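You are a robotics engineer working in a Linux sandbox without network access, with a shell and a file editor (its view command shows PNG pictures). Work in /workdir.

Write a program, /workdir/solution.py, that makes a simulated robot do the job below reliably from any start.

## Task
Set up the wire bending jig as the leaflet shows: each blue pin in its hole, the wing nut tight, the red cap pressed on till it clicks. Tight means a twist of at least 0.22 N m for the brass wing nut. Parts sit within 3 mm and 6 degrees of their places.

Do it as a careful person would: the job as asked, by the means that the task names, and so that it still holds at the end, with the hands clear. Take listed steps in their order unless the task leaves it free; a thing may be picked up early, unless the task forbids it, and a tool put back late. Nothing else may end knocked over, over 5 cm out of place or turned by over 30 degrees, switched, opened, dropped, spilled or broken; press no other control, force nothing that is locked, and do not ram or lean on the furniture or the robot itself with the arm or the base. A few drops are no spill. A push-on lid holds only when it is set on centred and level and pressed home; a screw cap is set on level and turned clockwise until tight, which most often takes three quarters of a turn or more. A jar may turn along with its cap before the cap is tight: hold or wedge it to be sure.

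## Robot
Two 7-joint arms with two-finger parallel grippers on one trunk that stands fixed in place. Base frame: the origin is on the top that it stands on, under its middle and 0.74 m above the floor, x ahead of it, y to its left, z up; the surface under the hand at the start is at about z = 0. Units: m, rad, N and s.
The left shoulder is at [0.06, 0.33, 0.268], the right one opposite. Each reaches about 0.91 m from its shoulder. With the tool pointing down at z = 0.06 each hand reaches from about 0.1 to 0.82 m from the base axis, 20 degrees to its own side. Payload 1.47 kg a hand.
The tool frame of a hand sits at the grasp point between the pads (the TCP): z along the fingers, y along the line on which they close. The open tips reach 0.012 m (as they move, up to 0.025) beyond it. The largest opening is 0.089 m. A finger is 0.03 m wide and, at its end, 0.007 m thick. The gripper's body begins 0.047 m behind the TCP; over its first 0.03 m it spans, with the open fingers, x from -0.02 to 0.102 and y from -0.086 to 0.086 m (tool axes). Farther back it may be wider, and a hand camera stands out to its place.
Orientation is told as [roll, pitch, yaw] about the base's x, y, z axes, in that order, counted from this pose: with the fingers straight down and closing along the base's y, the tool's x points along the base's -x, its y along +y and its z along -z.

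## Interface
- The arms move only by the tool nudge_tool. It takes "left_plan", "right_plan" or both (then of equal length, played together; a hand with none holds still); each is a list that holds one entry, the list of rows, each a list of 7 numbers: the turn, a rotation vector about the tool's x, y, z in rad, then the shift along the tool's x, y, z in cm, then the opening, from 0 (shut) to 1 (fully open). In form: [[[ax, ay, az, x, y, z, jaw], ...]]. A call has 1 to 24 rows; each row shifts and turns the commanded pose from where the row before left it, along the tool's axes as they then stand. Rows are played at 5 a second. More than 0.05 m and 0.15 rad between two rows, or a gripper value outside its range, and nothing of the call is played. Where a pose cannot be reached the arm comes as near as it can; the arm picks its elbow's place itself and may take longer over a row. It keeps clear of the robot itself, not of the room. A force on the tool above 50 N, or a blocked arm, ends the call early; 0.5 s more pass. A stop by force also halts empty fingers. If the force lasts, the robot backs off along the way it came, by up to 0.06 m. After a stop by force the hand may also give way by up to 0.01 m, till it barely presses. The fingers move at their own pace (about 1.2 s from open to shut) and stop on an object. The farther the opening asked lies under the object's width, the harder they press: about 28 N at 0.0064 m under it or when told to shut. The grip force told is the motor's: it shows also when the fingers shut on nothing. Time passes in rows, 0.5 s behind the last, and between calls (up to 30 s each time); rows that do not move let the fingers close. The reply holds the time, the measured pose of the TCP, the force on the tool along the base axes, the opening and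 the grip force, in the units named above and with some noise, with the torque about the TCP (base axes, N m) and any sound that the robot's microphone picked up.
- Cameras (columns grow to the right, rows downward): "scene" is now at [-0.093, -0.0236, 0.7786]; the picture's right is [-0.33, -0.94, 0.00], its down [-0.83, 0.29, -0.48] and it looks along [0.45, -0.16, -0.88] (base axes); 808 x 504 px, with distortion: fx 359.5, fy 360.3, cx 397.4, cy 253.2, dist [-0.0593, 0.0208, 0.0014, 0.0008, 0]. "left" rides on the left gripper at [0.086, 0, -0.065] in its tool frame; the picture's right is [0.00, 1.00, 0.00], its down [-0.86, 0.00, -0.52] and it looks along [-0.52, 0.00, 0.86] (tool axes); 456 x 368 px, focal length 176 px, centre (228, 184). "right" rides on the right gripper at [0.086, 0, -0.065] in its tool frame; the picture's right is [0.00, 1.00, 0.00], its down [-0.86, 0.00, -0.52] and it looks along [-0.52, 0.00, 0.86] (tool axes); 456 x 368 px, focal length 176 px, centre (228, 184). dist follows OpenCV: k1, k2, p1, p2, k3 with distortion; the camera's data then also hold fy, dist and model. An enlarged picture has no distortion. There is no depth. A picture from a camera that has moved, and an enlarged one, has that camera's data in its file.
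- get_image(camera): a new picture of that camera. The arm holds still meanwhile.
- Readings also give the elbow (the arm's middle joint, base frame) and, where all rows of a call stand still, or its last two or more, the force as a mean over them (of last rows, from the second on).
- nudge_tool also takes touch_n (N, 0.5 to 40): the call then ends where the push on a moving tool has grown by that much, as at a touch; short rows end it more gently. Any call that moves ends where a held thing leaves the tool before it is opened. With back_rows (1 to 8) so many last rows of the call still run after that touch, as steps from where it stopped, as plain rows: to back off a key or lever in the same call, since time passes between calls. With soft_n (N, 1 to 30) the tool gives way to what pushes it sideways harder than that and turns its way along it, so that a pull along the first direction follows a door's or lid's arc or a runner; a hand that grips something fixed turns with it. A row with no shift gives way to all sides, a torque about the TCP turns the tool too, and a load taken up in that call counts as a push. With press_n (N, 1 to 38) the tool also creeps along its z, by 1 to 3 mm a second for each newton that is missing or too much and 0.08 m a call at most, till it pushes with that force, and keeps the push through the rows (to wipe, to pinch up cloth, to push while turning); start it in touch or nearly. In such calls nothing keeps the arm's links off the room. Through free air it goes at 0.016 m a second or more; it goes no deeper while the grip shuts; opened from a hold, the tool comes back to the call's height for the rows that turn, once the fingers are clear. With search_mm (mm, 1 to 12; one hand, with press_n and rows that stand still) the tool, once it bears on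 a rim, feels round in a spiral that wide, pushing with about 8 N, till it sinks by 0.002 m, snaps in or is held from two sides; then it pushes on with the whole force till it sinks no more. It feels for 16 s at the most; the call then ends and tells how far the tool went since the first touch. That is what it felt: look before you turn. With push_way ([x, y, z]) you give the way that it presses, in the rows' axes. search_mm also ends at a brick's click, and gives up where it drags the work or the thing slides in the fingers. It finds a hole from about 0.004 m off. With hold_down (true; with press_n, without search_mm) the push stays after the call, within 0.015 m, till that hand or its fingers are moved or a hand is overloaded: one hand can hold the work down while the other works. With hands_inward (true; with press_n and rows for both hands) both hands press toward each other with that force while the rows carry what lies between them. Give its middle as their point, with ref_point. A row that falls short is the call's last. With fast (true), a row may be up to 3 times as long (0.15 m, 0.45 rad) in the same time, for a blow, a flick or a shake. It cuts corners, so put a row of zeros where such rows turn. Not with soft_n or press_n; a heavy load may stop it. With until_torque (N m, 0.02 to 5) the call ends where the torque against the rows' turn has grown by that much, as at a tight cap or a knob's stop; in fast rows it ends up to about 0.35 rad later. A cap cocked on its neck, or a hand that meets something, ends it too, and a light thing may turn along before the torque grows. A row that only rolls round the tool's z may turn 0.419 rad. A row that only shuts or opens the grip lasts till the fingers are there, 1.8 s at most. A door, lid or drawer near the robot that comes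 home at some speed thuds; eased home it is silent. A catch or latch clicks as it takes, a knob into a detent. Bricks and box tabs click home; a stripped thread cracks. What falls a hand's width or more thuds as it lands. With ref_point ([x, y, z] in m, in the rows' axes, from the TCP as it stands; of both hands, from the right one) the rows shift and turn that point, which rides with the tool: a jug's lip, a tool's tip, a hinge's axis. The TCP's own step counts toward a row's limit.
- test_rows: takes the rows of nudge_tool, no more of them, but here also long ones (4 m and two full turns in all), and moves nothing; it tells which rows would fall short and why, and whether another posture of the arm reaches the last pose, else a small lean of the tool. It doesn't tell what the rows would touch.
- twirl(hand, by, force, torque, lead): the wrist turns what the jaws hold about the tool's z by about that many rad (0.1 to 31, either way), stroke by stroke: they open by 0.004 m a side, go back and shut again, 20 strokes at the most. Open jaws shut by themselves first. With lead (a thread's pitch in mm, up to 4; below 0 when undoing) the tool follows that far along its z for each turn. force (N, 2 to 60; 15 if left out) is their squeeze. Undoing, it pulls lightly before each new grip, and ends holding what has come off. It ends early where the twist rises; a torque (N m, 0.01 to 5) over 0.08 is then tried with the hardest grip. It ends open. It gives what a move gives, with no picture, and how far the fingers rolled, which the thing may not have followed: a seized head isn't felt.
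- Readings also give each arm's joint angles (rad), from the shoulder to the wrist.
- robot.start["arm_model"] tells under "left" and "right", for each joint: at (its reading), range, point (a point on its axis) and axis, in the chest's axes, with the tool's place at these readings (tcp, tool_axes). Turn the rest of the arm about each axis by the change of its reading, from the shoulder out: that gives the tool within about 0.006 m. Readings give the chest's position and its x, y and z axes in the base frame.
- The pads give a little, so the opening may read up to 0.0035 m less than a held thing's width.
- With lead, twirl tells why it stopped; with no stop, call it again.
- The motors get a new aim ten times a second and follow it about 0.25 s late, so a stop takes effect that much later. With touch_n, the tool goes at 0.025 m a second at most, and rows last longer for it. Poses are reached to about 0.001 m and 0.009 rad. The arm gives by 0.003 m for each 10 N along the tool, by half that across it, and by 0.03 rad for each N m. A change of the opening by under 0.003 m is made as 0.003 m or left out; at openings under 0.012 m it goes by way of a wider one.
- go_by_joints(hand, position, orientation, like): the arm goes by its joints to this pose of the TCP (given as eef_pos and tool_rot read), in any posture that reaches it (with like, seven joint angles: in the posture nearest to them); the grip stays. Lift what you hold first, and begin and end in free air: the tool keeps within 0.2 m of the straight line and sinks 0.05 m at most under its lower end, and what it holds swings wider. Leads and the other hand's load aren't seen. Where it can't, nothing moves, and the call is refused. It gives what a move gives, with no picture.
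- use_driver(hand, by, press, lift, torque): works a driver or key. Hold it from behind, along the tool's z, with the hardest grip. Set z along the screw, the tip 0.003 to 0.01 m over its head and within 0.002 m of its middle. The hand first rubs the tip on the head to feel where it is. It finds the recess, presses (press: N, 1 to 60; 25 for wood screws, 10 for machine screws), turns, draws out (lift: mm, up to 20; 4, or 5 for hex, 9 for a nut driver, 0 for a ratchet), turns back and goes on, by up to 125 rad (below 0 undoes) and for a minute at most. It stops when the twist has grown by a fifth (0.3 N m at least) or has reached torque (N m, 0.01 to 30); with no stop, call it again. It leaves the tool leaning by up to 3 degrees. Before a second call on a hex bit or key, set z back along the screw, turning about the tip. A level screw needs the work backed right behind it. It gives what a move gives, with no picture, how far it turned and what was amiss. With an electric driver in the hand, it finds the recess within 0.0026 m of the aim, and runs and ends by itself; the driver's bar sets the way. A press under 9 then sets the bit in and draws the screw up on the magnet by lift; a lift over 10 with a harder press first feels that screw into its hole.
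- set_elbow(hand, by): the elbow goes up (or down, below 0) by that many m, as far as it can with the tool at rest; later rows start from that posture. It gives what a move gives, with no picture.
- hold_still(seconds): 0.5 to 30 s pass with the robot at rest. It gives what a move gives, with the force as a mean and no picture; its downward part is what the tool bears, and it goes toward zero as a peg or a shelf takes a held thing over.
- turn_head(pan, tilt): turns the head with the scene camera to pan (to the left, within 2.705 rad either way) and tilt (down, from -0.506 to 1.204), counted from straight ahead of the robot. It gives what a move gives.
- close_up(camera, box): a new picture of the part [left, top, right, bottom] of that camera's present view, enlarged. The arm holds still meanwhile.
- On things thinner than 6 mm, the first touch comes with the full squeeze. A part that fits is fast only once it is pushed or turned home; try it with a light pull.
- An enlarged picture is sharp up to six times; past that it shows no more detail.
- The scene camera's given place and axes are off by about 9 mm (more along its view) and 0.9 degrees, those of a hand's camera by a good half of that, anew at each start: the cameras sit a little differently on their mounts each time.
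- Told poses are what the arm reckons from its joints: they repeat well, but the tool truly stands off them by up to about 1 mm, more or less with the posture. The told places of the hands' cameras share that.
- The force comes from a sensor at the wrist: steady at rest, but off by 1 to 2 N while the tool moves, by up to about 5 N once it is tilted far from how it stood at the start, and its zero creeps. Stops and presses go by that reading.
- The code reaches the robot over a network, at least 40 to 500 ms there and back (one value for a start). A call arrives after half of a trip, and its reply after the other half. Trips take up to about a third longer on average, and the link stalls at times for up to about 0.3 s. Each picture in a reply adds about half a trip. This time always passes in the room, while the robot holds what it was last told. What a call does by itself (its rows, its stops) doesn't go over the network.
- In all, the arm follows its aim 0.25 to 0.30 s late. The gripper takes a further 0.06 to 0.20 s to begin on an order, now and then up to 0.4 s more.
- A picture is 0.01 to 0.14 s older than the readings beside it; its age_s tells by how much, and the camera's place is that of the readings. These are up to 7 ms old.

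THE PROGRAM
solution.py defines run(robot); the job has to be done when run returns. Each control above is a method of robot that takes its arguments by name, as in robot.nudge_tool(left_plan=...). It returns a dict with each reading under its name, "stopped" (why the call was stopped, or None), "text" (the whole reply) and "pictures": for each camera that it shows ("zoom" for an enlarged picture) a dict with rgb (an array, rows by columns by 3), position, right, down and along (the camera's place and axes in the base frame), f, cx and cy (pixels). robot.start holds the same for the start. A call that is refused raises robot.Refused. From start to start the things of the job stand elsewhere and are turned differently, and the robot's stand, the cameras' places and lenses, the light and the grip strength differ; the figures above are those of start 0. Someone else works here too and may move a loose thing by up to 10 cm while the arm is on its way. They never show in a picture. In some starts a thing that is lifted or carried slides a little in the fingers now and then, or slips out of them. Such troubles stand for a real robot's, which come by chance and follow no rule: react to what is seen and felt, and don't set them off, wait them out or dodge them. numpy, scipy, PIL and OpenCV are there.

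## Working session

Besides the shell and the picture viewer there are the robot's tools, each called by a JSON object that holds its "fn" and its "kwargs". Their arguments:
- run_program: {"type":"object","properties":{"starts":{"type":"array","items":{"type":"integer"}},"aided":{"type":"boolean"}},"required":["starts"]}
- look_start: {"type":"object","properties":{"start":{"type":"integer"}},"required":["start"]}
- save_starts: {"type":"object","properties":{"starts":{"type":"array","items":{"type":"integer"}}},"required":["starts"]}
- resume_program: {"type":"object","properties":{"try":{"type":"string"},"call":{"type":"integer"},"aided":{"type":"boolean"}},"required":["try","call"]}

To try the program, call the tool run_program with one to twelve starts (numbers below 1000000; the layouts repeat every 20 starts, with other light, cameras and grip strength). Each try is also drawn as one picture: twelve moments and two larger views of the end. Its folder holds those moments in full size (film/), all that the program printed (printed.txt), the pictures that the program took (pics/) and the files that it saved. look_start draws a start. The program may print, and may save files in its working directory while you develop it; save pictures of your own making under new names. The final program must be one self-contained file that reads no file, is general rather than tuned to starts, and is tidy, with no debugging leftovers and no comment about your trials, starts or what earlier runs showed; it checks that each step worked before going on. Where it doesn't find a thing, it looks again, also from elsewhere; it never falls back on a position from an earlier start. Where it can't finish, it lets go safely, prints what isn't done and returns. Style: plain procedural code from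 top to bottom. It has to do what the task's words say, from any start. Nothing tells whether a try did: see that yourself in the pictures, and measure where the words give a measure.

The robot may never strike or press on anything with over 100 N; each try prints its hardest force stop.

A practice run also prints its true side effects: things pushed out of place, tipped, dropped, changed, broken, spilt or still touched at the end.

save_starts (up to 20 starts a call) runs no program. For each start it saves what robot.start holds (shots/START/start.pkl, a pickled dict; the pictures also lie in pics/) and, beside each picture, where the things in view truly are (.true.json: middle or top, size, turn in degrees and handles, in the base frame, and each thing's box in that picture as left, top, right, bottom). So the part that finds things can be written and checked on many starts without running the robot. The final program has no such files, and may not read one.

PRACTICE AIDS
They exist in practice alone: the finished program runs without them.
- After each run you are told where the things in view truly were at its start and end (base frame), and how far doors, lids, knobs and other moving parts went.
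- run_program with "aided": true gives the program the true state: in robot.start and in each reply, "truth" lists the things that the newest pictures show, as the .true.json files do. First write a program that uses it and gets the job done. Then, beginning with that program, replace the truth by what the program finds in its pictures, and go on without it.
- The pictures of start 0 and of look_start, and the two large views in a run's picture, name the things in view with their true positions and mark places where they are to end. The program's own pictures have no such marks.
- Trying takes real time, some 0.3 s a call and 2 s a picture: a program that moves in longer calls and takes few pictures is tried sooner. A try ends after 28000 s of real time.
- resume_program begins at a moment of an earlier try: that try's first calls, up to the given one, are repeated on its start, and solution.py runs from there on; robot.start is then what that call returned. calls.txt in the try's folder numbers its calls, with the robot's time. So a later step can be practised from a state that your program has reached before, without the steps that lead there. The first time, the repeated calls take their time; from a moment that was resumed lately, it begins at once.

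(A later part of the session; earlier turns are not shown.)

{"fn": "run_program", "kwargs": {"starts": [0,1,2,4,5,23], "aided": true}}

```text
start 0: the program ran to its end; ended at 8 s after 7 calls; force stops 0; side effects: none; picture: runs/004_start0/film.png
truly, at the start (base frame, m): blue forming pin middle [0.409, 0.278, 0.034], turned 177.0 degrees; blue forming pin middle [0.376, 0.265, 0.034], turned -137.0 degrees; blue forming pin middle [0.392, 0.191, 0.034], turned -89.0 degrees; blue forming pin middle [0.495, 0.1, 0.034], turned 132.0 degrees; blue forming pin middle [0.45, 0.065, 0.034], turned -90.0 degrees; large black former middle [0.341, 0.151, 0.022], turned 65.0 degrees; large black former middle [0.225, -0.142, 0.022], turned -179.0 degrees; small brass former middle [0.27, -0.029, 0.022], turned -11.0 degrees; yellow stop block middle [0.197, 0.134, 0.015], turned 177.0 degrees; green clamp bar middle [0.207, -0.333, 0.014], turned -131.0 degrees; white pivot collar middle [0.355, -0.287, 0.019], turned 41.0 degrees; bending lever middle [0.45, -0.395, 0.028], turned 0.0 degrees; drilled jig plate middle [0.385, -0.12, 0.041], turned -90.0 degrees; bending jig work board middle [0.365, -0.12, 0.014], turned -90.0 degrees; bending jig leaflet middle [0.631, -0.103, 0.133], turned -90.0 degrees
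truly, at the end (base frame, m): blue forming pin middle [0.409, 0.278, 0.034], turned 177.0 degrees; blue forming pin middle [0.376, 0.265, 0.034], turned -137.0 degrees; blue forming pin middle [0.392, 0.191, 0.034], turned -89.0 degrees; blue forming pin middle [0.495, 0.1, 0.034], turned 132.0 degrees; blue forming pin middle [0.45, 0.065, 0.034], turned -90.0 degrees; large black former middle [0.341, 0.151, 0.022], turned 65.0 degrees; large black former middle [0.225, -0.142, 0.022], turned -179.0 degrees; small brass former middle [0.27, -0.029, 0.022], turned -11.0 degrees; yellow stop block middle [0.197, 0.134, 0.015], turned 177.0 degrees; green clamp bar middle [0.207, -0.333, 0.014], turned -131.0 degrees; white pivot collar middle [0.355, -0.287, 0.019], turned 41.0 degrees; bending lever middle [0.45, -0.395, 0.028], turned 0.0 degrees; brass wing nut middle [0.203, -0.425, 0.01], turned 54.0 degrees; red pivot cap middle [0.234, -0.484, 0.022], turned -48.0 degrees; orange work t-shirt middle [0.354, 0.458, 0.04], its own corners (two of the hem, then the upper outer ends) [[0.356, 0.576, 0.007], [0.365, 0.44, 0.001], [0.247, 0.557, 0.005], [0.42, 0.537, 0.001]], the middle of its top edge [0.334, 0.33, 0.01], 13% lying open
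/workdir/runs/004_start0 ['.link', 'solution.py', 'printed.txt', 'pics'] 2 True
[0.29, -1.028, -0.953, 2.007, -0.798, 1.803, -2.41] [-0.1531, 0.438, 0.4451]
[-1.721, -0.353, 0.319, 2.082, 0.113, 1.398, 3.004] [0.084, -0.279, 0.56]
0.8298373222351074 t: 6.1
left_eef_pos: [0.15, 0.6997, 0.3403]
left_tool_rot: [-0.003, 0.0, 1.3]
left_contact_force: [0.0, 0.3, 0.0]
left_wrist_torque: [-0.04, 0.02, 0.0]
left_opening: 0.0888
left_gripper_force: 0.1
left_joint angles: [0.293, -1.014, -0.942, 1.979, -0.785, 1.82, -2.421]
left_elbow: [-0.1499, 0.4382, 0.4489]
right_eef_pos: [0.1496, -0.7002, 0.33]
right_tool_rot: [0.0, 0.0, -1.298]
right_contact_force: [0.1, 0.0, 0.3]
right_wrist_torque: [0.0, 0.03, 0.0]
right_opening: 0.0888
right_gripper_force: 0.1
right_joint angles: [-1.719, -0.353, 0.319, 2.082, 0.112, 1.398, 3.004]
right_elbow: [0.0839, -0.2781, 0.56]
left joints allow a turn about the tool's z of: [1.047, -6.109]
chest position: [-0.0, -0.0001, 0.2679]
chest axes: [[1.0, 0.0, 0.0], [0.0, 1.0, 0.0], [0.0, 0.0, 1.0]]
head pan, tilt: [-0.339, 1.073] dict_keys([])
dict_keys([])

start 1: the program ran to its end; ended at 8 s after 7 calls; force stops 0; side effects: none; picture: runs/004_start1/film.png
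truly, at the start (base frame, m): blue forming pin middle [0.44, 0.195, 0.034], turned 92.0 degrees; blue forming pin middle [0.438, 0.233, 0.034], turned 100.0 degrees; blue forming pin middle [0.317, 0.358, 0.034], turned -84.0 degrees; blue forming pin middle [0.463, 0.148, 0.034], turned 75.0 degrees; blue forming pin middle [0.455, -0.136, 0.034], turned -142.0 degrees; large black former middle [0.21, 0.057, 0.022], turned -88.0 degrees; large black former middle [0.211, 0.133, 0.022], turned -127.0 degrees; small brass former middle [0.168, -0.062, 0.022], turned -4.0 degrees; yellow stop block middle [0.27, 0.307, 0.029], turned 175.0 degrees; green clamp bar middle [0.176, -0.285, 0.024], turned -122.0 degrees; white pivot collar middle [0.284, -0.445, 0.019], turned -97.0 degrees; bending lever middle [0.4, -0.345, 0.028], turned 0.0 degrees; brass wing nut middle [0.151, -0.361, 0.01], turned -177.0 degrees; red pivot cap middle [0.29, -0.387, 0.022], turned -38.0 degrees; bending jig leaflet middle [0.594, 0.039, 0.133], turned -92.0 degrees; drilled jig plate middle [0.335, -0.07, 0.041], turned -90.0 degrees
truly, at the end (base frame, m): blue forming pin middle [0.44, 0.195, 0.034], turned 92.0 degrees; blue forming pin middle [0.438, 0.233, 0.034], turned 100.0 degrees; blue forming pin middle [0.317, 0.358, 0.034], turned -84.0 degrees; blue forming pin middle [0.463, 0.148, 0.034], turned 75.0 degrees; blue forming pin middle [0.455, -0.136, 0.034], turned -142.0 degrees; large black former middle [0.21, 0.057, 0.022], turned -88.0 degrees; large black former middle [0.211, 0.133, 0.022], turned -127.0 degrees; small brass former middle [0.168, -0.062, 0.022], turned -4.0 degrees; yellow stop block middle [0.27, 0.307, 0.029], turned 175.0 degrees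; green clamp bar middle [0.176, -0.285, 0.024], turned -122.0 degrees; white pivot collar middle [0.284, -0.445, 0.019], turned -97.0 degrees; bending lever middle [0.4, -0.345, 0.028], turned 0.0 degrees; brass wing nut middle [0.151, -0.361, 0.01], turned -177.0 degrees; red pivot cap middle [0.29, -0.387, 0.022], turned -38.0 degrees; orange work t-shirt middle [0.304, 0.508, 0.04], its own corners (two of the hem, then the upper outer ends) [[0.306, 0.626, 0.007], [0.315, 0.49, 0.001], [0.197, 0.607, 0.005], [0.37, 0.587, 0.001]], the middle of its top edge [0.284, 0.38, 0.01], 13% lying open
/workdir/runs/004_start1 ['.link', 'solution.py', 'printed.txt', 'pics'] 2 True
[0.278, -1.019, -0.956, 2.007, -0.789, 1.792, -2.426] [-0.1529, 0.435, 0.4471]
[0.562, -1.332, -0.855, 1.965, -1.005, 2.094, -2.213] [-0.1529, -0.5109, 0.3708]
0.5339322090148926 t: 5.7
left_eef_pos: [0.1506, 0.6999, 0.3404]
left_tool_rot: [-0.003, 0.0, 1.297]
left_contact_force: [0.0, 0.1, 0.0]
left_wrist_torque: [-0.02, 0.02, -0.01]
left_opening: 0.0889
left_gripper_force: 0.0
left_joint angles: [0.284, -1.0, -0.946, 1.979, -0.777, 1.81, -2.431]
left_elbow: [-0.149, 0.436, 0.452]
right_eef_pos: [0.1511, -0.6992, 0.3299]
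right_tool_rot: [0.0, 0.004, -1.298]
right_contact_force: [-0.2, 0.3, 0.0]
right_wrist_torque: [-0.06, -0.04, 0.0]
right_opening: 0.0889
right_gripper_force: 0.0
right_joint angles: [0.562, -1.333, -0.855, 1.965, -1.005, 2.094, -2.213]
right_elbow: [-0.1529, -0.5109, 0.3708]
left joints allow a turn about the tool's z of: [1.047, -6.109]
chest position: [0.0002, -0.0001, 0.2679]
chest axes: [[1.0, 0.0, 0.0], [0.0, 1.0, 0.0], [0.0, 0.0, 1.0]]
head pan, tilt: [-0.15, 1.075] dict_keys([])
dict_keys([])

start 2: the program ran to its end; ended at 8 s after 7 calls; force stops 0; side effects: none; picture: runs/004_start2/film.png
truly, at the start (base frame, m): blue forming pin middle [0.471, 0.283, 0.02], turned -167.0 degrees; blue forming pin middle [0.45, 0.421, 0.034], turned -37.0 degrees; blue forming pin middle [0.332, 0.445, 0.034], turned -156.0 degrees; blue forming pin middle [0.36, 0.174, 0.034], turned -115.0 degrees; blue forming pin middle [0.464, 0.019, 0.034], turned 56.0 degrees; large black former middle [0.312, 0.203, 0.022], turned -119.0 degrees; large black former middle [0.202, 0.182, 0.022], turned -70.0 degrees; small brass former middle [0.193, 0.235, 0.022], turned 73.0 degrees; yellow stop block middle [0.12, 0.231, 0.015], turned 60.0 degrees; green clamp bar middle [0.182, -0.217, 0.024], turned 102.0 degrees; white pivot collar middle [0.168, -0.11, 0.019], turned 174.0 degrees; bending lever middle [0.4, -0.245, 0.028], turned 0.0 degrees; brass wing nut middle [0.14, -0.191, 0.008], turned 179.0 degrees; red pivot cap middle [0.276, -0.36, 0.022], turned 173.0 degrees; drilled jig plate middle [0.335, 0.03, 0.041], turned -90.0 degrees; bending jig leaflet middle [0.595, 0.03, 0.133], turned -90.0 degrees
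truly, at the end (base frame, m): blue forming pin middle [0.471, 0.283, 0.02], turned -167.0 degrees; blue forming pin middle [0.45, 0.421, 0.034], turned -37.0 degrees; blue forming pin middle [0.332, 0.445, 0.034], turned -156.0 degrees; blue forming pin middle [0.36, 0.174, 0.034], turned -115.0 degrees; blue forming pin middle [0.464, 0.019, 0.034], turned 56.0 degrees; large black former middle [0.312, 0.203, 0.022], turned -119.0 degrees; large black former middle [0.202, 0.182, 0.022], turned -70.0 degrees; small brass former middle [0.193, 0.235, 0.022], turned 73.0 degrees; yellow stop block middle [0.12, 0.231, 0.015], turned 60.0 degrees; green clamp bar middle [0.182, -0.217, 0.024], turned 102.0 degrees; white pivot collar middle [0.168, -0.11, 0.019], turned 174.0 degrees; bending lever middle [0.4, -0.245, 0.028], turned 0.0 degrees; brass wing nut middle [0.14, -0.191, 0.008], turned 179.0 degrees; red pivot cap middle [0.276, -0.36, 0.022], turned 173.0 degrees; orange work t-shirt middle [0.304, 0.608, 0.04], its own corners (two of the hem, then the upper outer ends) [[0.307, 0.726, 0.007], [0.315, 0.59, 0.001], [0.197, 0.707, 0.005], [0.37, 0.687, 0.001]], the middle of its top edge [0.284, 0.479, 0.01], 13% lying open
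/workdir/runs/004_start2 ['.link', 'solution.py', 'printed.txt', 'pics'] 2 True
[0.424, -1.176, -0.916, 1.988, -0.904, 1.939, -2.309] [-0.1581, 0.4741, 0.4101]
[0.274, -1.016, -0.951, 2.012, -0.789, 1.791, -2.423] [-0.1531, -0.4341, 0.448]
1.150721549987793 t: 6.6
left_eef_pos: [0.1503, 0.6999, 0.3401]
left_tool_rot: [0.004, 0.0, 1.299]
left_contact_force: [-0.3, -0.4, -0.1]
left_wrist_torque: [0.07, -0.03, 0.0]
left_opening: 0.0888
left_gripper_force: 0.0
left_joint angles: [0.428, -1.161, -0.908, 1.958, -0.894, 1.953, -2.32]
left_elbow: [-0.155, 0.474, 0.4151]
right_eef_pos: [0.1503, -0.699, 0.3308]
right_tool_rot: [0.002, -0.002, -1.3]
right_contact_force: [0.2, -0.1, -0.1]
right_wrist_torque: [0.01, 0.02, 0.0]
right_opening: 0.0888
right_gripper_force: 0.2
right_joint angles: [0.274, -1.016, -0.951, 2.012, -0.789, 1.791, -2.423]
right_elbow: [-0.1531, -0.4341, 0.448]
left joints allow a turn about the tool's z of: [1.047, -6.109]
chest position: [-0.0001, -0.0, 0.268]
chest axes: [[1.0, 0.0, 0.0], [0.0, 1.0, 0.0], [0.0, 0.0, 1.0]]
head pan, tilt: [0.014, 1.119] dict_keys([])
dict_keys([])

start 4: the program ran to its end; ended at 8 s after 7 calls; force stops 0; side effects: none; picture: runs/004_start4/film.png
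truly, at the start (base frame, m): blue forming pin middle [0.492, 0.295, 0.034], turned -110.0 degrees; blue forming pin middle [0.505, 0.36, 0.034], turned -56.0 degrees; blue forming pin middle [0.484, 0.397, 0.034], turned 134.0 degrees; blue forming pin middle [0.536, 0.162, 0.017], turned -163.0 degrees; blue forming pin middle [0.484, 0.143, 0.034], turned -2.0 degrees; large black former middle [0.179, 0.201, 0.008], turned 93.0 degrees; large black former middle [0.199, 0.351, 0.015], turned -87.0 degrees; small brass former middle [0.182, 0.007, 0.008], turned 43.0 degrees; yellow stop block middle [0.226, 0.289, 0.029], turned 119.0 degrees; green clamp bar middle [0.258, -0.29, 0.022], turned 29.0 degrees; white pivot collar middle [0.319, -0.318, 0.019], turned -39.0 degrees; bending lever middle [0.45, -0.245, 0.028], turned 0.0 degrees; brass wing nut middle [0.206, -0.209, 0.011], turned 135.0 degrees; red pivot cap middle [0.193, -0.149, 0.008], turned -54.0 degrees; drilled jig plate middle [0.385, 0.03, 0.041], turned -90.0 degrees; bending jig work board middle [0.365, 0.03, 0.014], turned -90.0 degrees
truly, at the end (base frame, m): blue forming pin middle [0.492, 0.295, 0.034], turned -110.0 degrees; blue forming pin middle [0.505, 0.36, 0.034], turned -56.0 degrees; blue forming pin middle [0.484, 0.397, 0.034], turned 134.0 degrees; blue forming pin middle [0.536, 0.162, 0.017], turned -163.0 degrees; blue forming pin middle [0.484, 0.143, 0.034], turned -2.0 degrees; large black former middle [0.179, 0.201, 0.008], turned 93.0 degrees; large black former middle [0.199, 0.351, 0.015], turned -87.0 degrees; small brass former middle [0.182, 0.007, 0.008], turned 43.0 degrees; yellow stop block middle [0.226, 0.289, 0.029], turned 119.0 degrees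; green clamp bar middle [0.258, -0.29, 0.022], turned 29.0 degrees; white pivot collar middle [0.319, -0.318, 0.019], turned -39.0 degrees; bending lever middle [0.45, -0.245, 0.028], turned 0.0 degrees; brass wing nut middle [0.206, -0.209, 0.011], turned 135.0 degrees; red pivot cap middle [0.193, -0.149, 0.008], turned -54.0 degrees; orange work t-shirt middle [0.354, 0.608, 0.04], its own corners (two of the hem, then the upper outer ends) [[0.356, 0.726, 0.007], [0.365, 0.59, 0.001], [0.247, 0.707, 0.005], [0.42, 0.687, 0.001]], the middle of its top edge [0.334, 0.48, 0.01], 13% lying open
/workdir/runs/004_start4 ['.link', 'solution.py', 'printed.txt', 'pics'] 2 True
[0.527, -1.292, -0.871, 1.969, -0.981, 2.056, -2.241] [-0.155, 0.502, 0.3808]
[0.279, -1.012, -0.953, 2.009, -0.789, 1.791, -2.421] [-0.151, -0.435, 0.449]
1.2349328994750977 t: 6.8
left_eef_pos: [0.15, 0.7004, 0.3401]
left_tool_rot: [0.002, 0.0, 1.298]
left_contact_force: [0.1, -0.3, 0.1]
left_wrist_torque: [0.05, 0.02, 0.0]
left_opening: 0.0887
left_gripper_force: 0.0
left_joint angles: [0.531, -1.274, -0.864, 1.941, -0.972, 2.065, -2.248]
left_elbow: [-0.1532, 0.5009, 0.386]
right_eef_pos: [0.1516, -0.6993, 0.3309]
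right_tool_rot: [0.0, 0.0, -1.3]
right_contact_force: [0.1, 0.1, -0.2]
right_wrist_torque: [-0.01, 0.01, 0.0]
right_opening: 0.0887
right_gripper_force: 0.1
right_joint angles: [0.279, -1.012, -0.953, 2.009, -0.789, 1.791, -2.421]
right_elbow: [-0.1521, -0.435, 0.4489]
left joints allow a turn about the tool's z of: [1.047, -6.109]
chest position: [-0.0001, 0.0001, 0.2682]
chest axes: [[1.0, 0.0, 0.0], [0.0, 1.0, 0.0], [0.0, 0.0, 1.0]]
head pan, tilt: [-0.002, 1.073] dict_keys([])
dict_keys([])

start 5: the program ran to its end; ended at 9 s after 7 calls; force stops 0; side effects: none; picture: runs/004_start5/film.png
truly, at the start (base frame, m): blue forming pin middle [0.493, 0.28, 0.034], turned -169.0 degrees; blue forming pin middle [0.522, 0.211, 0.02], turned 72.0 degrees; blue forming pin middle [0.413, 0.284, 0.034], turned 164.0 degrees; blue forming pin middle [0.496, 0.12, 0.034], turned -13.0 degrees; blue forming pin middle [0.449, 0.066, 0.034], turned 139.0 degrees; large black former middle [0.317, 0.236, 0.022], turned -113.0 degrees; large black former middle [0.286, 0.33, 0.022], turned -133.0 degrees; small brass former middle [0.285, 0.151, 0.022], turned 112.0 degrees; yellow stop block middle [0.24, -0.012, 0.029], turned -61.0 degrees; green clamp bar middle [0.297, -0.326, 0.024], turned 46.0 degrees; white pivot collar middle [0.259, -0.205, 0.019], turned -113.0 degrees; bending lever middle [0.45, -0.345, 0.028], turned 0.0 degrees; brass wing nut middle [0.194, -0.383, 0.008], turned 63.0 degrees; red pivot cap middle [0.171, -0.206, 0.008], turned -40.0 degrees; drilled jig plate middle [0.385, -0.07, 0.041], turned -90.0 degrees; bending jig leaflet middle [0.647, -0.158, 0.133], turned -89.0 degrees
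truly, at the end (base frame, m): blue forming pin middle [0.493, 0.28, 0.034], turned -169.0 degrees; blue forming pin middle [0.522, 0.211, 0.02], turned 72.0 degrees; blue forming pin middle [0.413, 0.284, 0.034], turned 164.0 degrees; blue forming pin middle [0.496, 0.12, 0.034], turned -13.0 degrees; blue forming pin middle [0.449, 0.066, 0.034], turned 139.0 degrees; large black former middle [0.317, 0.236, 0.022], turned -113.0 degrees; large black former middle [0.286, 0.33, 0.022], turned -133.0 degrees; small brass former middle [0.285, 0.151, 0.022], turned 112.0 degrees; yellow stop block middle [0.24, -0.012, 0.029], turned -61.0 degrees; green clamp bar middle [0.297, -0.326, 0.024], turned 46.0 degrees; white pivot collar middle [0.259, -0.205, 0.019], turned -113.0 degrees; bending lever middle [0.45, -0.345, 0.028], turned 0.0 degrees; brass wing nut middle [0.194, -0.383, 0.008], turned 63.0 degrees; red pivot cap middle [0.171, -0.206, 0.008], turned -40.0 degrees; orange work t-shirt middle [0.354, 0.508, 0.04], its own corners (two of the hem, then the upper outer ends) [[0.356, 0.626, 0.007], [0.365, 0.49, 0.001], [0.247, 0.607, 0.005], [0.42, 0.587, 0.001]], the middle of its top edge [0.334, 0.38, 0.01], 13% lying open
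/workdir/runs/004_start5 ['.link', 'solution.py', 'printed.txt', 'pics'] 2 True
[0.335, -1.077, -0.948, 2.0, -0.834, 1.845, -2.381] [-0.1561, 0.4501, 0.4339]
[0.583, -1.358, -0.843, 1.965, -1.025, 2.117, -2.194] [-0.1509, -0.5161, 0.3638]
1.2226760387420654 t: 7.0
left_eef_pos: [0.1495, 0.7006, 0.3399]
left_tool_rot: [-0.003, 0.002, 1.3]
left_contact_force: [-0.2, -0.1, 0.3]
left_wrist_torque: [0.02, -0.03, 0.01]
left_opening: 0.0889
left_gripper_force: 0.0
left_joint angles: [0.339, -1.063, -0.937, 1.969, -0.822, 1.862, -2.389]
left_elbow: [-0.153, 0.4501, 0.438]
right_eef_pos: [0.1513, -0.6998, 0.3297]
right_tool_rot: [-0.002, -0.001, -1.304]
right_contact_force: [-0.1, 0.3, -0.2]
right_wrist_torque: [-0.05, -0.02, 0.0]
right_opening: 0.0889
right_gripper_force: 0.0
right_joint angles: [0.583, -1.358, -0.843, 1.965, -1.026, 2.117, -2.196]
right_elbow: [-0.1509, -0.5161, 0.3638]
left joints allow a turn about the tool's z of: [1.047, -6.109]
chest position: [0.0001, -0.0002, 0.268]
chest axes: [[1.0, 0.0, 0.0], [0.0, 1.0, 0.0], [0.0, 0.0, 1.0]]
head pan, tilt: [-0.175, 1.044] dict_keys([])
dict_keys([])

start 23: the program ran to its end; ended at 8 s after 7 calls; force stops 0; side effects: none; picture: runs/004_start23/film.png
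truly, at the start (base frame, m): blue forming pin middle [0.522, 0.415, 0.02], turned -70.0 degrees; blue forming pin middle [0.536, 0.461, 0.006], turned 89.0 degrees; blue forming pin middle [0.512, 0.333, 0.034], turned 107.0 degrees; blue forming pin middle [0.49, -0.062, 0.034], turned 103.0 degrees; blue forming pin middle [0.523, 0.157, 0.02], turned 47.0 degrees; large black former middle [0.256, 0.134, 0.022], turned 129.0 degrees; large black former middle [0.285, 0.389, 0.022], turned 50.0 degrees; small brass former middle [0.281, 0.228, 0.022], turned 162.0 degrees; yellow stop block middle [0.204, 0.409, 0.019], turned -180.0 degrees; green clamp bar middle [0.198, -0.227, 0.014], turned 161.0 degrees; white pivot collar middle [0.24, -0.118, 0.019], turned 105.0 degrees; bending lever middle [0.45, -0.245, 0.028], turned 0.0 degrees; brass wing nut middle [0.289, -0.252, 0.022], turned 17.0 degrees; red pivot cap middle [0.197, -0.089, 0.008], turned -85.0 degrees; drilled jig plate middle [0.385, 0.03, 0.041], turned -90.0 degrees; bending jig leaflet middle [0.645, 0.03, 0.133], turned -90.0 degrees
truly, at the end (base frame, m): blue forming pin middle [0.522, 0.415, 0.02], turned -70.0 degrees; blue forming pin middle [0.536, 0.461, 0.006], turned 89.0 degrees; blue forming pin middle [0.512, 0.333, 0.034], turned 107.0 degrees; blue forming pin middle [0.49, -0.062, 0.034], turned 103.0 degrees; blue forming pin middle [0.523, 0.157, 0.02], turned 47.0 degrees; large black former middle [0.256, 0.134, 0.022], turned 129.0 degrees; large black former middle [0.285, 0.389, 0.022], turned 50.0 degrees; small brass former middle [0.281, 0.228, 0.022], turned 162.0 degrees; yellow stop block middle [0.204, 0.409, 0.019], turned -180.0 degrees; green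 clamp bar middle [0.198, -0.227, 0.014], turned 161.0 degrees; white pivot collar middle [0.24, -0.118, 0.019], turned 105.0 degrees; bending lever middle [0.45, -0.245, 0.028], turned 0.0 degrees; brass wing nut middle [0.289, -0.252, 0.022], turned 17.0 degrees; red pivot cap middle [0.197, -0.089, 0.008], turned -85.0 degrees; orange work t-shirt middle [0.354, 0.608, 0.04], its own corners (two of the hem, then the upper outer ends) [[0.356, 0.726, 0.007], [0.365, 0.59, 0.001], [0.247, 0.707, 0.005], [0.42, 0.687, 0.001]], the middle of its top edge [0.334, 0.48, 0.01], 13% lying open
/workdir/runs/004_start23 ['.link', 'solution.py', 'printed.txt', 'pics'] 2 True
[0.494, -1.26, -0.888, 1.976, -0.958, 2.019, -2.262] [-0.1571, 0.4929, 0.389]
[0.288, -1.028, -0.958, 2.005, -0.796, 1.805, -2.421] [-0.1539, -0.438, 0.445]
0.8251125812530518 t: 6.1
left_eef_pos: [0.15, 0.7003, 0.3396]
left_tool_rot: [0.002, 0.004, 1.297]
left_contact_force: [0.1, 0.0, 0.0]
left_wrist_torque: [0.0, 0.01, -0.01]
left_opening: 0.0888
left_gripper_force: 0.1
left_joint angles: [0.501, -1.241, -0.88, 1.944, -0.948, 2.032, -2.271]
left_elbow: [-0.1538, 0.4931, 0.395]
right_eef_pos: [0.1495, -0.6998, 0.3304]
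right_tool_rot: [-0.002, -0.002, -1.298]
right_contact_force: [-0.1, -0.3, 0.5]
right_wrist_torque: [0.05, 0.0, 0.0]
right_opening: 0.0888
right_gripper_force: 0.1
right_joint angles: [0.284, -1.026, -0.953, 2.009, -0.799, 1.801, -2.419]
right_elbow: [-0.1529, -0.4371, 0.4461]
left joints allow a turn about the tool's z of: [1.047, -6.109]
chest position: [-0.0, 0.0001, 0.2679]
chest axes: [[1.0, 0.0, 0.0], [0.0, 1.0, 0.0], [0.0, 0.0, 1.0]]
head pan, tilt: [0.267, 1.077] dict_keys([])
dict_keys([])
```

```bash
cd /workdir; ls runs/004_start0/pics; python3 -c "
from PIL import Image
import glob
W=Image.new('RGB',(808*2,505*3))
for k,s in enumerate([0,1,2,4,5,23]):
    fs=sorted(glob.glob(f'runs/004_start{s}/pics/*zoom.png'))
    W.paste(Image.open(fs[0]),((k%2)*808,(k//2)*505))
W.save('pics/leafs.png')
"
```

```text
000_left.json
000_left.png
000_right.json
000_right.png
000_scene.json
000_scene.png
006_scene.json
006_scene.png
007_zoom.json
007_zoom.png
008_zoom.json
008_zoom.png
```

View /workdir/pics/leafs.png

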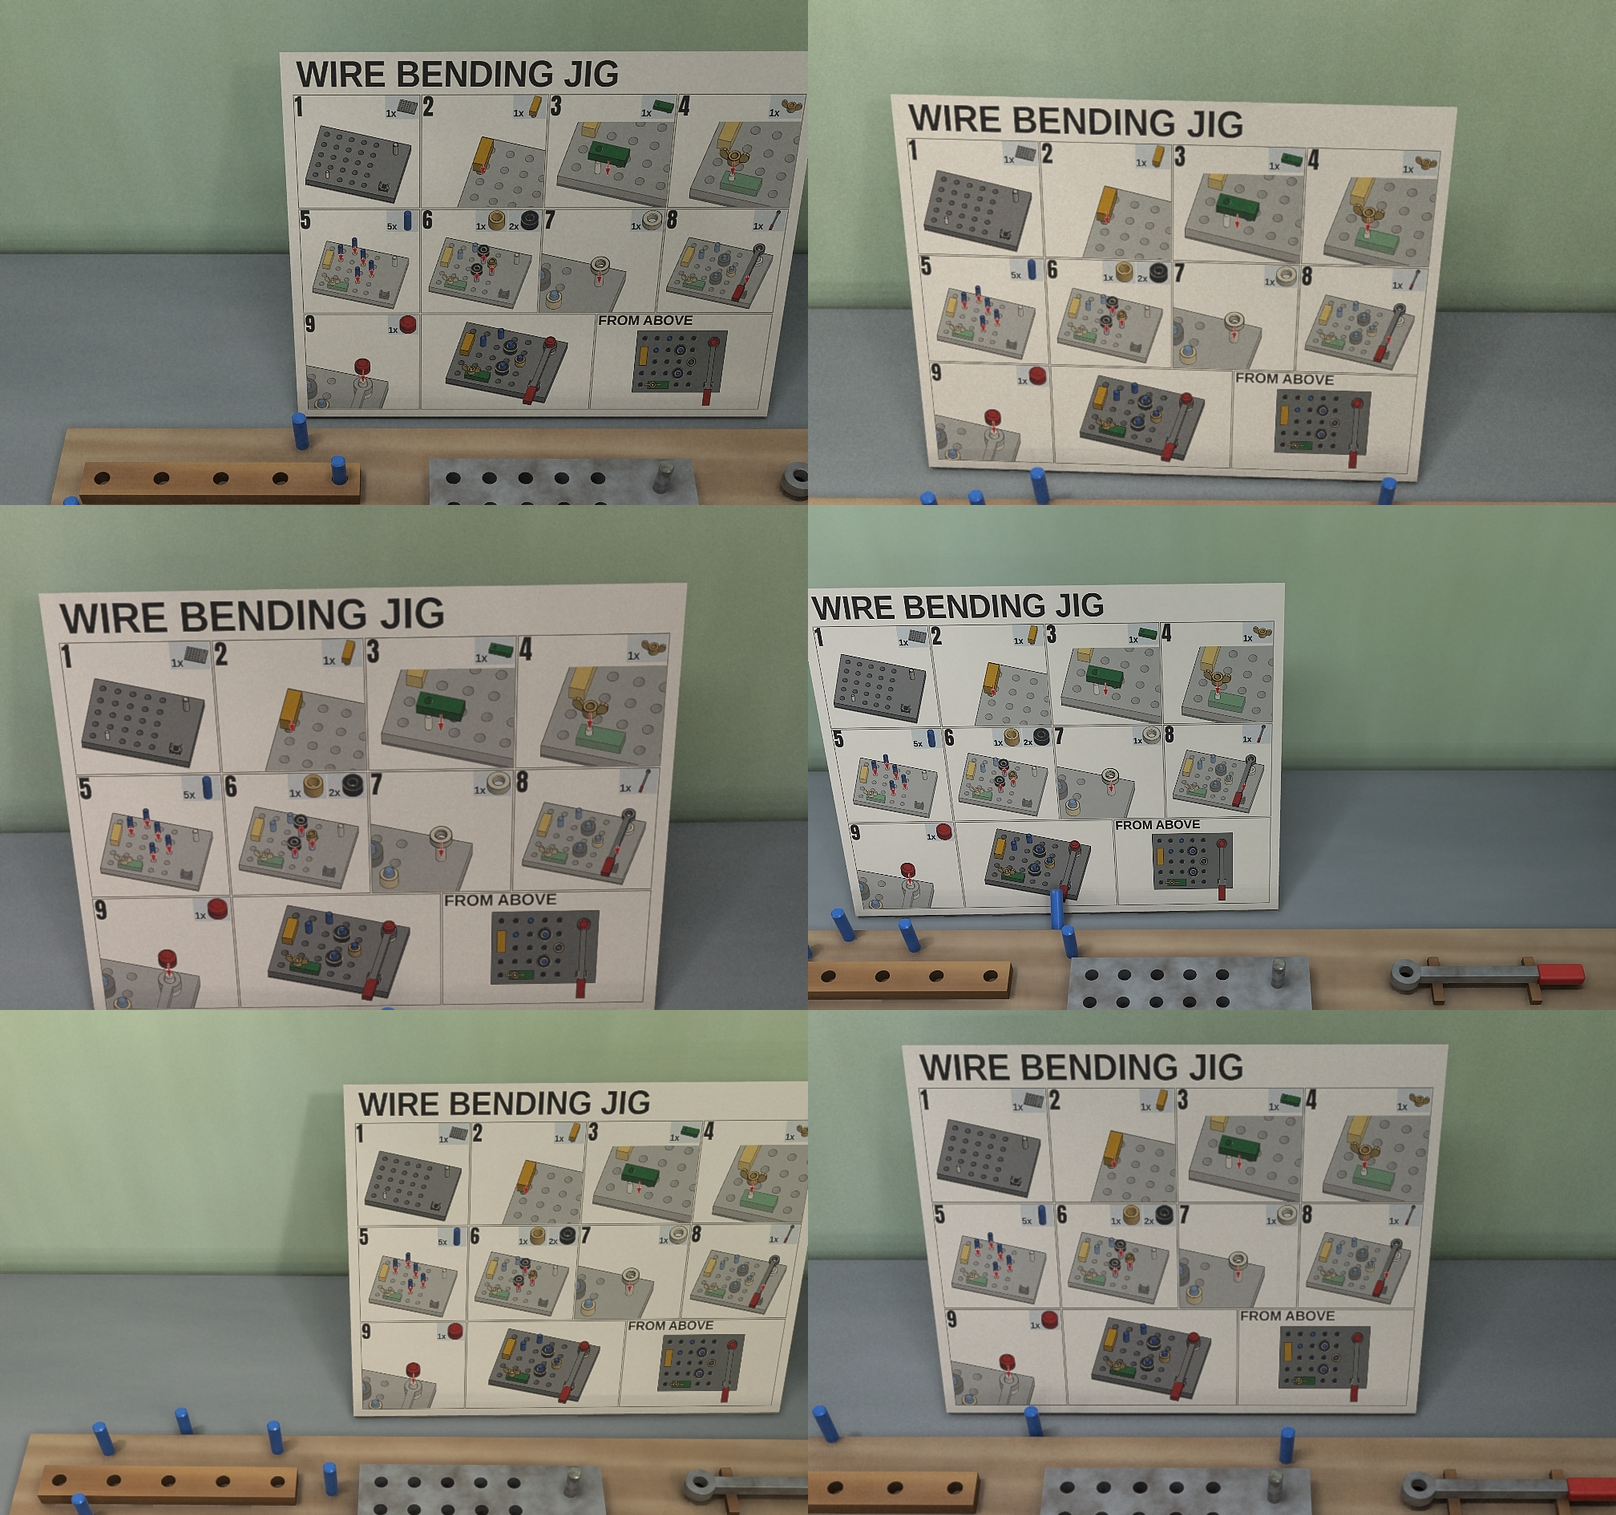

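```bash
mkdir -p /workdir/dev && cd /workdir && cat > dev/lib.py <<'E'
import numpy as np, pickle, time
from scipy.spatial.transform import Rotation as Rot
R0=np.diag([-1.,1.,-1.])
def rot_of(rpy): return Rot.from_euler('xyz',rpy).as_matrix()@R0
def rpy_of(R): return Rot.from_matrix(R@R0.T).as_euler('xyz')
def rv(v): return Rot.from_rotvec(v).as_matrix()
def logr(R): return Rot.from_matrix(R).as_rotvec()
def Rz(a): return rv([0,0,a])
def Ry(a): return rv([0,a,0])
def tool(yaw,pitch): return Rz(yaw)@Ry(pitch)@R0
def proj(c,P):
    d=np.atleast_2d(P)-c['position']; z=d@c['along']
    return np.stack([c['cx']+c['f']*(d@c['right'])/z, c['cy']+c['f']*(d@c['down'])/z],-1)
class B:
    def __init__(s,robot):
        s.r=robot; s.last=robot.start; s.jaw={'left':1.,'right':1.}; s.log=[]; s.truth={}
    def call(s,name,**k):
        r=getattr(s.r,name)(**k)
        if 'left_eef_pos' in r: s.last=r
        s.log.append((name,k,r))
        return r
    def pose(s,h): return np.array(s.last[h+'_eef_pos']),rot_of(s.last[h+'_tool_rot'])
    def rows(s,h,p,R,jaw=None,step=0.04,astep=0.14):
        p0,Ra=s.pose(h); w=logr(Ra.T@R)
        n=max(1,int(np.ceil(max(np.linalg.norm(p-p0)/step,np.linalg.norm(w)/astep))))
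        j=s.jaw[h] if jaw is None else jaw
        out=[];Rc=Ra
        for i in range(n):
            out.append([*map(float,w/n),*map(float,Rc.T@(p-p0)/n*100),float(j)]); Rc=Rc@rv(w/n)
        return out
    def move(s,h,p,R,jaw=None,step=0.04,**k):
        p=np.array(p,float)
        while True:
            rows=s.rows(h,p,R,jaw,step)
            if jaw is not None: s.jaw[h]=jaw
            r=s.call('nudge_tool',**{h+'_plan':[rows[:24]]},**k)
            if len(rows)<=24 or r['stopped']: return r
    def go(s,h,p,R,like=None):
        k={} if like is None else {'like':list(map(float,like))}
        return s.call('go_by_joints',hand=h,position=list(map(float,p)),orientation=list(map(float,rpy_of(R))),**k)
    def zoom(s,h,P,half=38):
        p,R=s.pose(h)
        a=np.arctan2(0.5180,0.8554)
        c=dict(position=p+R@[0.086,0,-0.0645],right=R[:,1],down=R@[-np.cos(a),0,-np.sin(a)],along=R@[-np.sin(a),0,np.cos(a)],f=176.3,cx=228,cy=184)
        u,v=proj(c,P)[0]; hv=half*368/456
        u=np.clip(u,half,456-half); v=np.clip(v,hv,368-hv)
        return s.call('close_up',camera=h,box=[int(u-half),int(v-hv),int(u+half),int(v+hv)])
    def save(s,name='log.pkl'): pickle.dump((s.r.start,s.log),open(name,'wb'))
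CAM=np.array([0.086,0,-0.0645])
def view(P,yaw,pitch,dist,off=0.0):
    """tool pose whose camera looks at P, off rad towards the picture's top"""
    R=tool(yaw,pitch); a=np.arctan2(0.518,0.8554)-off
    d=R@[-np.sin(a),0,np.cos(a)]
    return np.array(P)-d*dist-R@CAM,R
E
cat > solution.py <<'E'
import sys; sys.path.insert(0,'/workdir/dev')
from lib import *
def run(robot):
    b=B(robot)
    T={t['name']:t for t in robot.start['truth']}
    P=np.array(T['drilled jig plate']['centre']); P[2]=0.034
    b.go('right',[0.15,-0.7,0.33],tool(-1.3,0),like=[-1.7,-0.35,0.3,2.08,0.1,1.4,3.0])
    b.go('left',[0.39,0.2,0.25],tool(0,0))
    for yaw,pitch,dist in [(0,0.3,0.24),(0,0,0.22),(-0.8,0.2,0.22),(-1.57,0.2,0.22),(-2.3,0.1,0.22),(-3.0,0.,0.22),(-3.0,0.5,0.24),(-1.57,-0.3,0.24),(-1.57,0.5,0.24),(0,-0.4,0.24)]:
        p,R=view(P,yaw,pitch,dist,0.3)
        r=b.move('left',p,R)
        print(np.round(p,4),r['left_eef_pos'],r['left_tool_rot'],r['stopped'],r['left_joint angles'])
        b.zoom('left',P,120)
    b.move('left',[0.35,0.1,0.15],tool(0,0))
    for i in range(4):
        r=b.call('nudge_tool',left_plan=[[[0,0,0,0,0,0,1]]]); print(r['left_eef_pos'],r['left_tool_rot'])
    for i in range(6):
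        r=b.call('nudge_tool',left_plan=[[[0,0,0,0.03,0,0,1]]]); print(r['left_eef_pos'],r['left_tool_rot'])
    for i in range(4):
        r=b.call('hold_still',seconds=0.5); print(r['left_eef_pos'],r['left_tool_rot'])
    b.save()
E
```

```text
(no output)
```

{"fn": "run_program", "kwargs": {"starts": [3], "aided": true}}

```text
start 3: the program ran to its end; ended at 39 s after 37 calls; force stops 0; side effects: none; picture: runs/005_start3/film.png
truly, at the start (base frame, m): blue forming pin middle [0.522, 0.415, 0.02], turned -70.0 degrees; blue forming pin middle [0.536, 0.461, 0.006], turned 89.0 degrees; blue forming pin middle [0.512, 0.333, 0.034], turned 107.0 degrees; blue forming pin middle [0.49, -0.062, 0.034], turned 103.0 degrees; blue forming pin middle [0.523, 0.157, 0.02], turned 47.0 degrees; large black former middle [0.256, 0.134, 0.022], turned 129.0 degrees; large black former middle [0.285, 0.389, 0.022], turned 50.0 degrees; small brass former middle [0.281, 0.228, 0.022], turned 162.0 degrees; yellow stop block middle [0.204, 0.409, 0.019], turned -180.0 degrees; green clamp bar middle [0.198, -0.227, 0.014], turned 161.0 degrees; white pivot collar middle [0.24, -0.118, 0.019], turned 105.0 degrees; bending lever middle [0.45, -0.245, 0.028], turned 0.0 degrees; brass wing nut middle [0.289, -0.252, 0.022], turned 17.0 degrees; red pivot cap middle [0.197, -0.089, 0.008], turned -85.0 degrees; drilled jig plate middle [0.385, 0.03, 0.041], turned -90.0 degrees; bending jig work board middle [0.365, 0.03, 0.014], turned -90.0 degrees
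truly, at the end (base frame, m): blue forming pin middle [0.522, 0.415, 0.02], turned -70.0 degrees; blue forming pin middle [0.536, 0.461, 0.006], turned 89.0 degrees; blue forming pin middle [0.512, 0.333, 0.034], turned 107.0 degrees; blue forming pin middle [0.49, -0.062, 0.034], turned 103.0 degrees; blue forming pin middle [0.523, 0.157, 0.02], turned 47.0 degrees; large black former middle [0.256, 0.134, 0.022], turned 129.0 degrees; large black former middle [0.285, 0.389, 0.022], turned 50.0 degrees; small brass former middle [0.281, 0.228, 0.022], turned 162.0 degrees; yellow stop block middle [0.204, 0.409, 0.019], turned -180.0 degrees; green clamp bar middle [0.198, -0.227, 0.014], turned 161.0 degrees; white pivot collar middle [0.24, -0.118, 0.019], turned 105.0 degrees; bending lever middle [0.45, -0.245, 0.028], turned 0.0 degrees; brass wing nut middle [0.289, -0.252, 0.022], turned 17.0 degrees; red pivot cap middle [0.197, -0.089, 0.008], turned -85.0 degrees; drilled jig plate middle [0.385, 0.03, 0.041], turned -90.0 degrees; bending jig work board middle [0.365, 0.03, 0.014], turned -90.0 degrees
[0.4614 0.03   0.1866] [0.4619, 0.0294, 0.1876] [-0.004, 0.298, 0.0] None [2.838, -0.597, -2.042, 1.689, -0.319, 1.395, -2.271]
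[0.4177 0.03   0.183 ] [0.419, 0.0305, 0.184] [0.003, -0.002, 0.002] None [2.517, -0.188, -1.772, 2.121, -0.225, 0.997, -2.274]
[ 0.428  -0.0142  0.1735] [0.4269, -0.0142, 0.1725] [-0.002, 0.199, -0.798] None [2.904, -0.738, -1.845, 1.73, -0.658, 1.449, -2.721]
[ 0.385  -0.0317  0.1735] [0.3849, -0.0314, 0.1741] [0.002, 0.195, -1.576] None [2.944, -1.312, -1.342, 1.796, -1.25, 1.923, -3.061]
[ 0.3534 -0.0054  0.1789] [0.3793, -0.0281, 0.1749] [-0.004, 0.189, -1.651] None [3.06, -1.658, -1.084, 1.817, -1.517, 2.253, -3.061]
[0.3526 0.0254 0.183 ] [0.3783, -0.0272, 0.1751] [-0.002, 0.19, -1.651] None [3.056, -1.658, -1.084, 1.822, -1.513, 2.253, -3.056]
[0.2808 0.0152 0.1684] [0.377, -0.0271, 0.175] [-0.003, 0.19, -1.66] None [3.056, -1.658, -1.084, 1.826, -1.513, 2.251, -3.061]
[0.385  0.0531 0.2031] [0.3815, 0.0213, 0.1911] [0.005, -0.103, -1.608] None [2.84, -1.95, -0.885, 2.135, -1.587, 2.236, -3.065]
[ 0.3851 -0.0752  0.1684] [0.3832, -0.0407, 0.1759] [0.002, 0.291, -1.572] None [3.063, -1.292, -1.377, 1.679, -1.248, 2.018, -3.058]
[0.3451 0.03   0.1999] [0.3461, 0.0308, 0.1991] [-0.004, -0.4, -0.002] None [2.506, -1.229, -1.127, 2.417, -1.403, 1.695, -1.307]
[0.3495, 0.0992, 0.1502] [-0.004, 0.0, -0.005]
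[0.3495, 0.0993, 0.1502] [-0.004, 0.0, -0.005]
[0.3495, 0.0993, 0.1502] [-0.004, 0.0, -0.005]
[0.3495, 0.0993, 0.1502] [-0.004, 0.0, -0.005]
[0.3495, 0.0993, 0.1502] [-0.004, 0.0, -0.005]
[0.3495, 0.0993, 0.1502] [-0.004, 0.0, -0.005]
[0.3485, 0.0992, 0.1503] [-0.004, 0.0, -0.005]
[0.3486, 0.0992, 0.1503] [-0.004, 0.0, -0.005]
[0.3486, 0.0992, 0.1503] [-0.004, 0.0, -0.005]
[0.3474, 0.099, 0.15] [-0.004, 0.0, -0.005]
[0.3475, 0.099, 0.1501] [-0.004, 0.0, -0.005]
[0.3475, 0.099, 0.15] [-0.004, 0.0, -0.005]
[0.3475, 0.099, 0.15] [-0.004, 0.0, -0.005]
[0.3475, 0.099, 0.15] [-0.004, 0.0, -0.005]
```

```bash
cd /workdir; cat > dev/mont.py <<'E'
import sys,glob
from PIL import Image, ImageDraw
def mont(fs,out,cols=4,scale=1.0):
    ims=[Image.open(f) if isinstance(f,str) else Image.fromarray(f) for f in fs]
    w=int(max(i.width for i in ims)*scale);h=int(max(i.height for i in ims)*scale)
    rows=(len(ims)+cols-1)//cols
    W=Image.new('RGB',(w*min(cols,len(ims)),h*rows))
    for k,i in enumerate(ims):
        s=min(w/i.width,h/i.height)
        W.paste(i.resize((int(i.width*s),int(i.height*s)),Image.LANCZOS),((k%cols)*w,(k//cols)*h))
        if isinstance(fs[k],str): ImageDraw.Draw(W).text(((k%cols)*w+3,(k//cols)*h+2),fs[k].split('/')[-1][:-4],fill=(255,255,0))
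    W.save(out)
if __name__=='__main__':
    mont(sys.argv[4:],sys.argv[1],int(sys.argv[2]),float(sys.argv[3]))
E
python3 dev/mont.py pics/a.png 3 1 $(ls runs/005_start3/pics/*zoom.png | sed -n '1,4p;8p;10p')
python3 -c "
import pickle,numpy as np
for s in range(0,20,3):
    st=pickle.load(open(f'shots/{s}/start.pkl','rb'))
    m=st['arm_model']
    print(s,[ (m[h]['axis'][0],m[h]['point'][0]) for h in m], st['chest position'], {c:(p['f'],p['cx'],p['cy'],p['rgb'].shape) for c,p in st.items() if c in('left','scene')} or {c:(p['f'],p['cx'],p['cy'],p['rgb'].shape) for c,p in st['pictures'].items()})
"
```

```text
0 [([0.0, 0.0, -1.0], [0.06, 0.33, 0.0]), ([0.0, 0.0, 1.0], [0.06, -0.33, 0.0])] [-0.0, -0.0001, 0.2679] {'scene': (359.5, 397.4, 253.2, (504, 808, 3)), 'right': (176.3, 228.0, 184.0, (368, 456, 3)), 'left': (176.3, 228.0, 184.0, (368, 456, 3))}
3 [([0.0, 0.0, -1.0], [0.06, 0.33, 0.0]), ([0.0, 0.0, 1.0], [0.06, -0.33, 0.0])] [-0.0001, 0.0001, 0.2679] {'scene': (374.9, 397.4, 253.2, (504, 808, 3)), 'right': (176.3, 228.0, 184.0, (368, 456, 3)), 'left': (176.3, 228.0, 184.0, (368, 456, 3))}
6 [([0.0, 0.0, -1.0], [0.06, 0.33, 0.0]), ([0.0, 0.0, 1.0], [0.06, -0.33, 0.0])] [-0.0, -0.0, 0.2681] {'scene': (424.5, 397.4, 253.2, (504, 808, 3)), 'right': (176.3, 228.0, 184.0, (368, 456, 3)), 'left': (176.3, 228.0, 184.0, (368, 456, 3))}
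9 [([0.0, 0.0, -1.0], [0.06, 0.33, 0.0]), ([0.0, 0.0, 1.0], [0.06, -0.33, 0.0])] [0.0001, 0.0, 0.2679] {'scene': (326.4, 397.4, 253.2, (504, 808, 3)), 'right': (176.3, 228.0, 184.0, (368, 456, 3)), 'left': (176.3, 228.0, 184.0, (368, 456, 3))}
12 [([0.0, 0.0, -1.0], [0.06, 0.33, 0.0]), ([0.0, 0.0, 1.0], [0.06, -0.33, 0.0])] [0.0001, 0.0001, 0.2679] {'scene': (350.2, 397.4, 253.2, (504, 808, 3)), 'right': (176.3, 228.0, 184.0, (368, 456, 3)), 'left': (176.3, 228.0, 184.0, (368, 456, 3))}
15 [([0.0, 0.0, -1.0], [0.06, 0.33, 0.0]), ([0.0, 0.0, 1.0], [0.06, -0.33, 0.0])] [0.0001, 0.0002, 0.2681] {'scene': (358.4, 397.4, 253.2, (504, 808, 3)), 'right': (176.3, 228.0, 184.0, (368, 456, 3)), 'left': (176.3, 228.0, 184.0, (368, 456, 3))}
18 [([0.0, 0.0, -1.0], [0.06, 0.33, 0.0]), ([0.0, 0.0, 1.0], [0.06, -0.33, 0.0])] [0.0, 0.0001, 0.2682] {'scene': (328.5, 397.4, 253.2, (504, 808, 3)), 'right': (176.3, 228.0, 184.0, (368, 456, 3)), 'left': (176.3, 228.0, 184.0, (368, 456, 3))}
```

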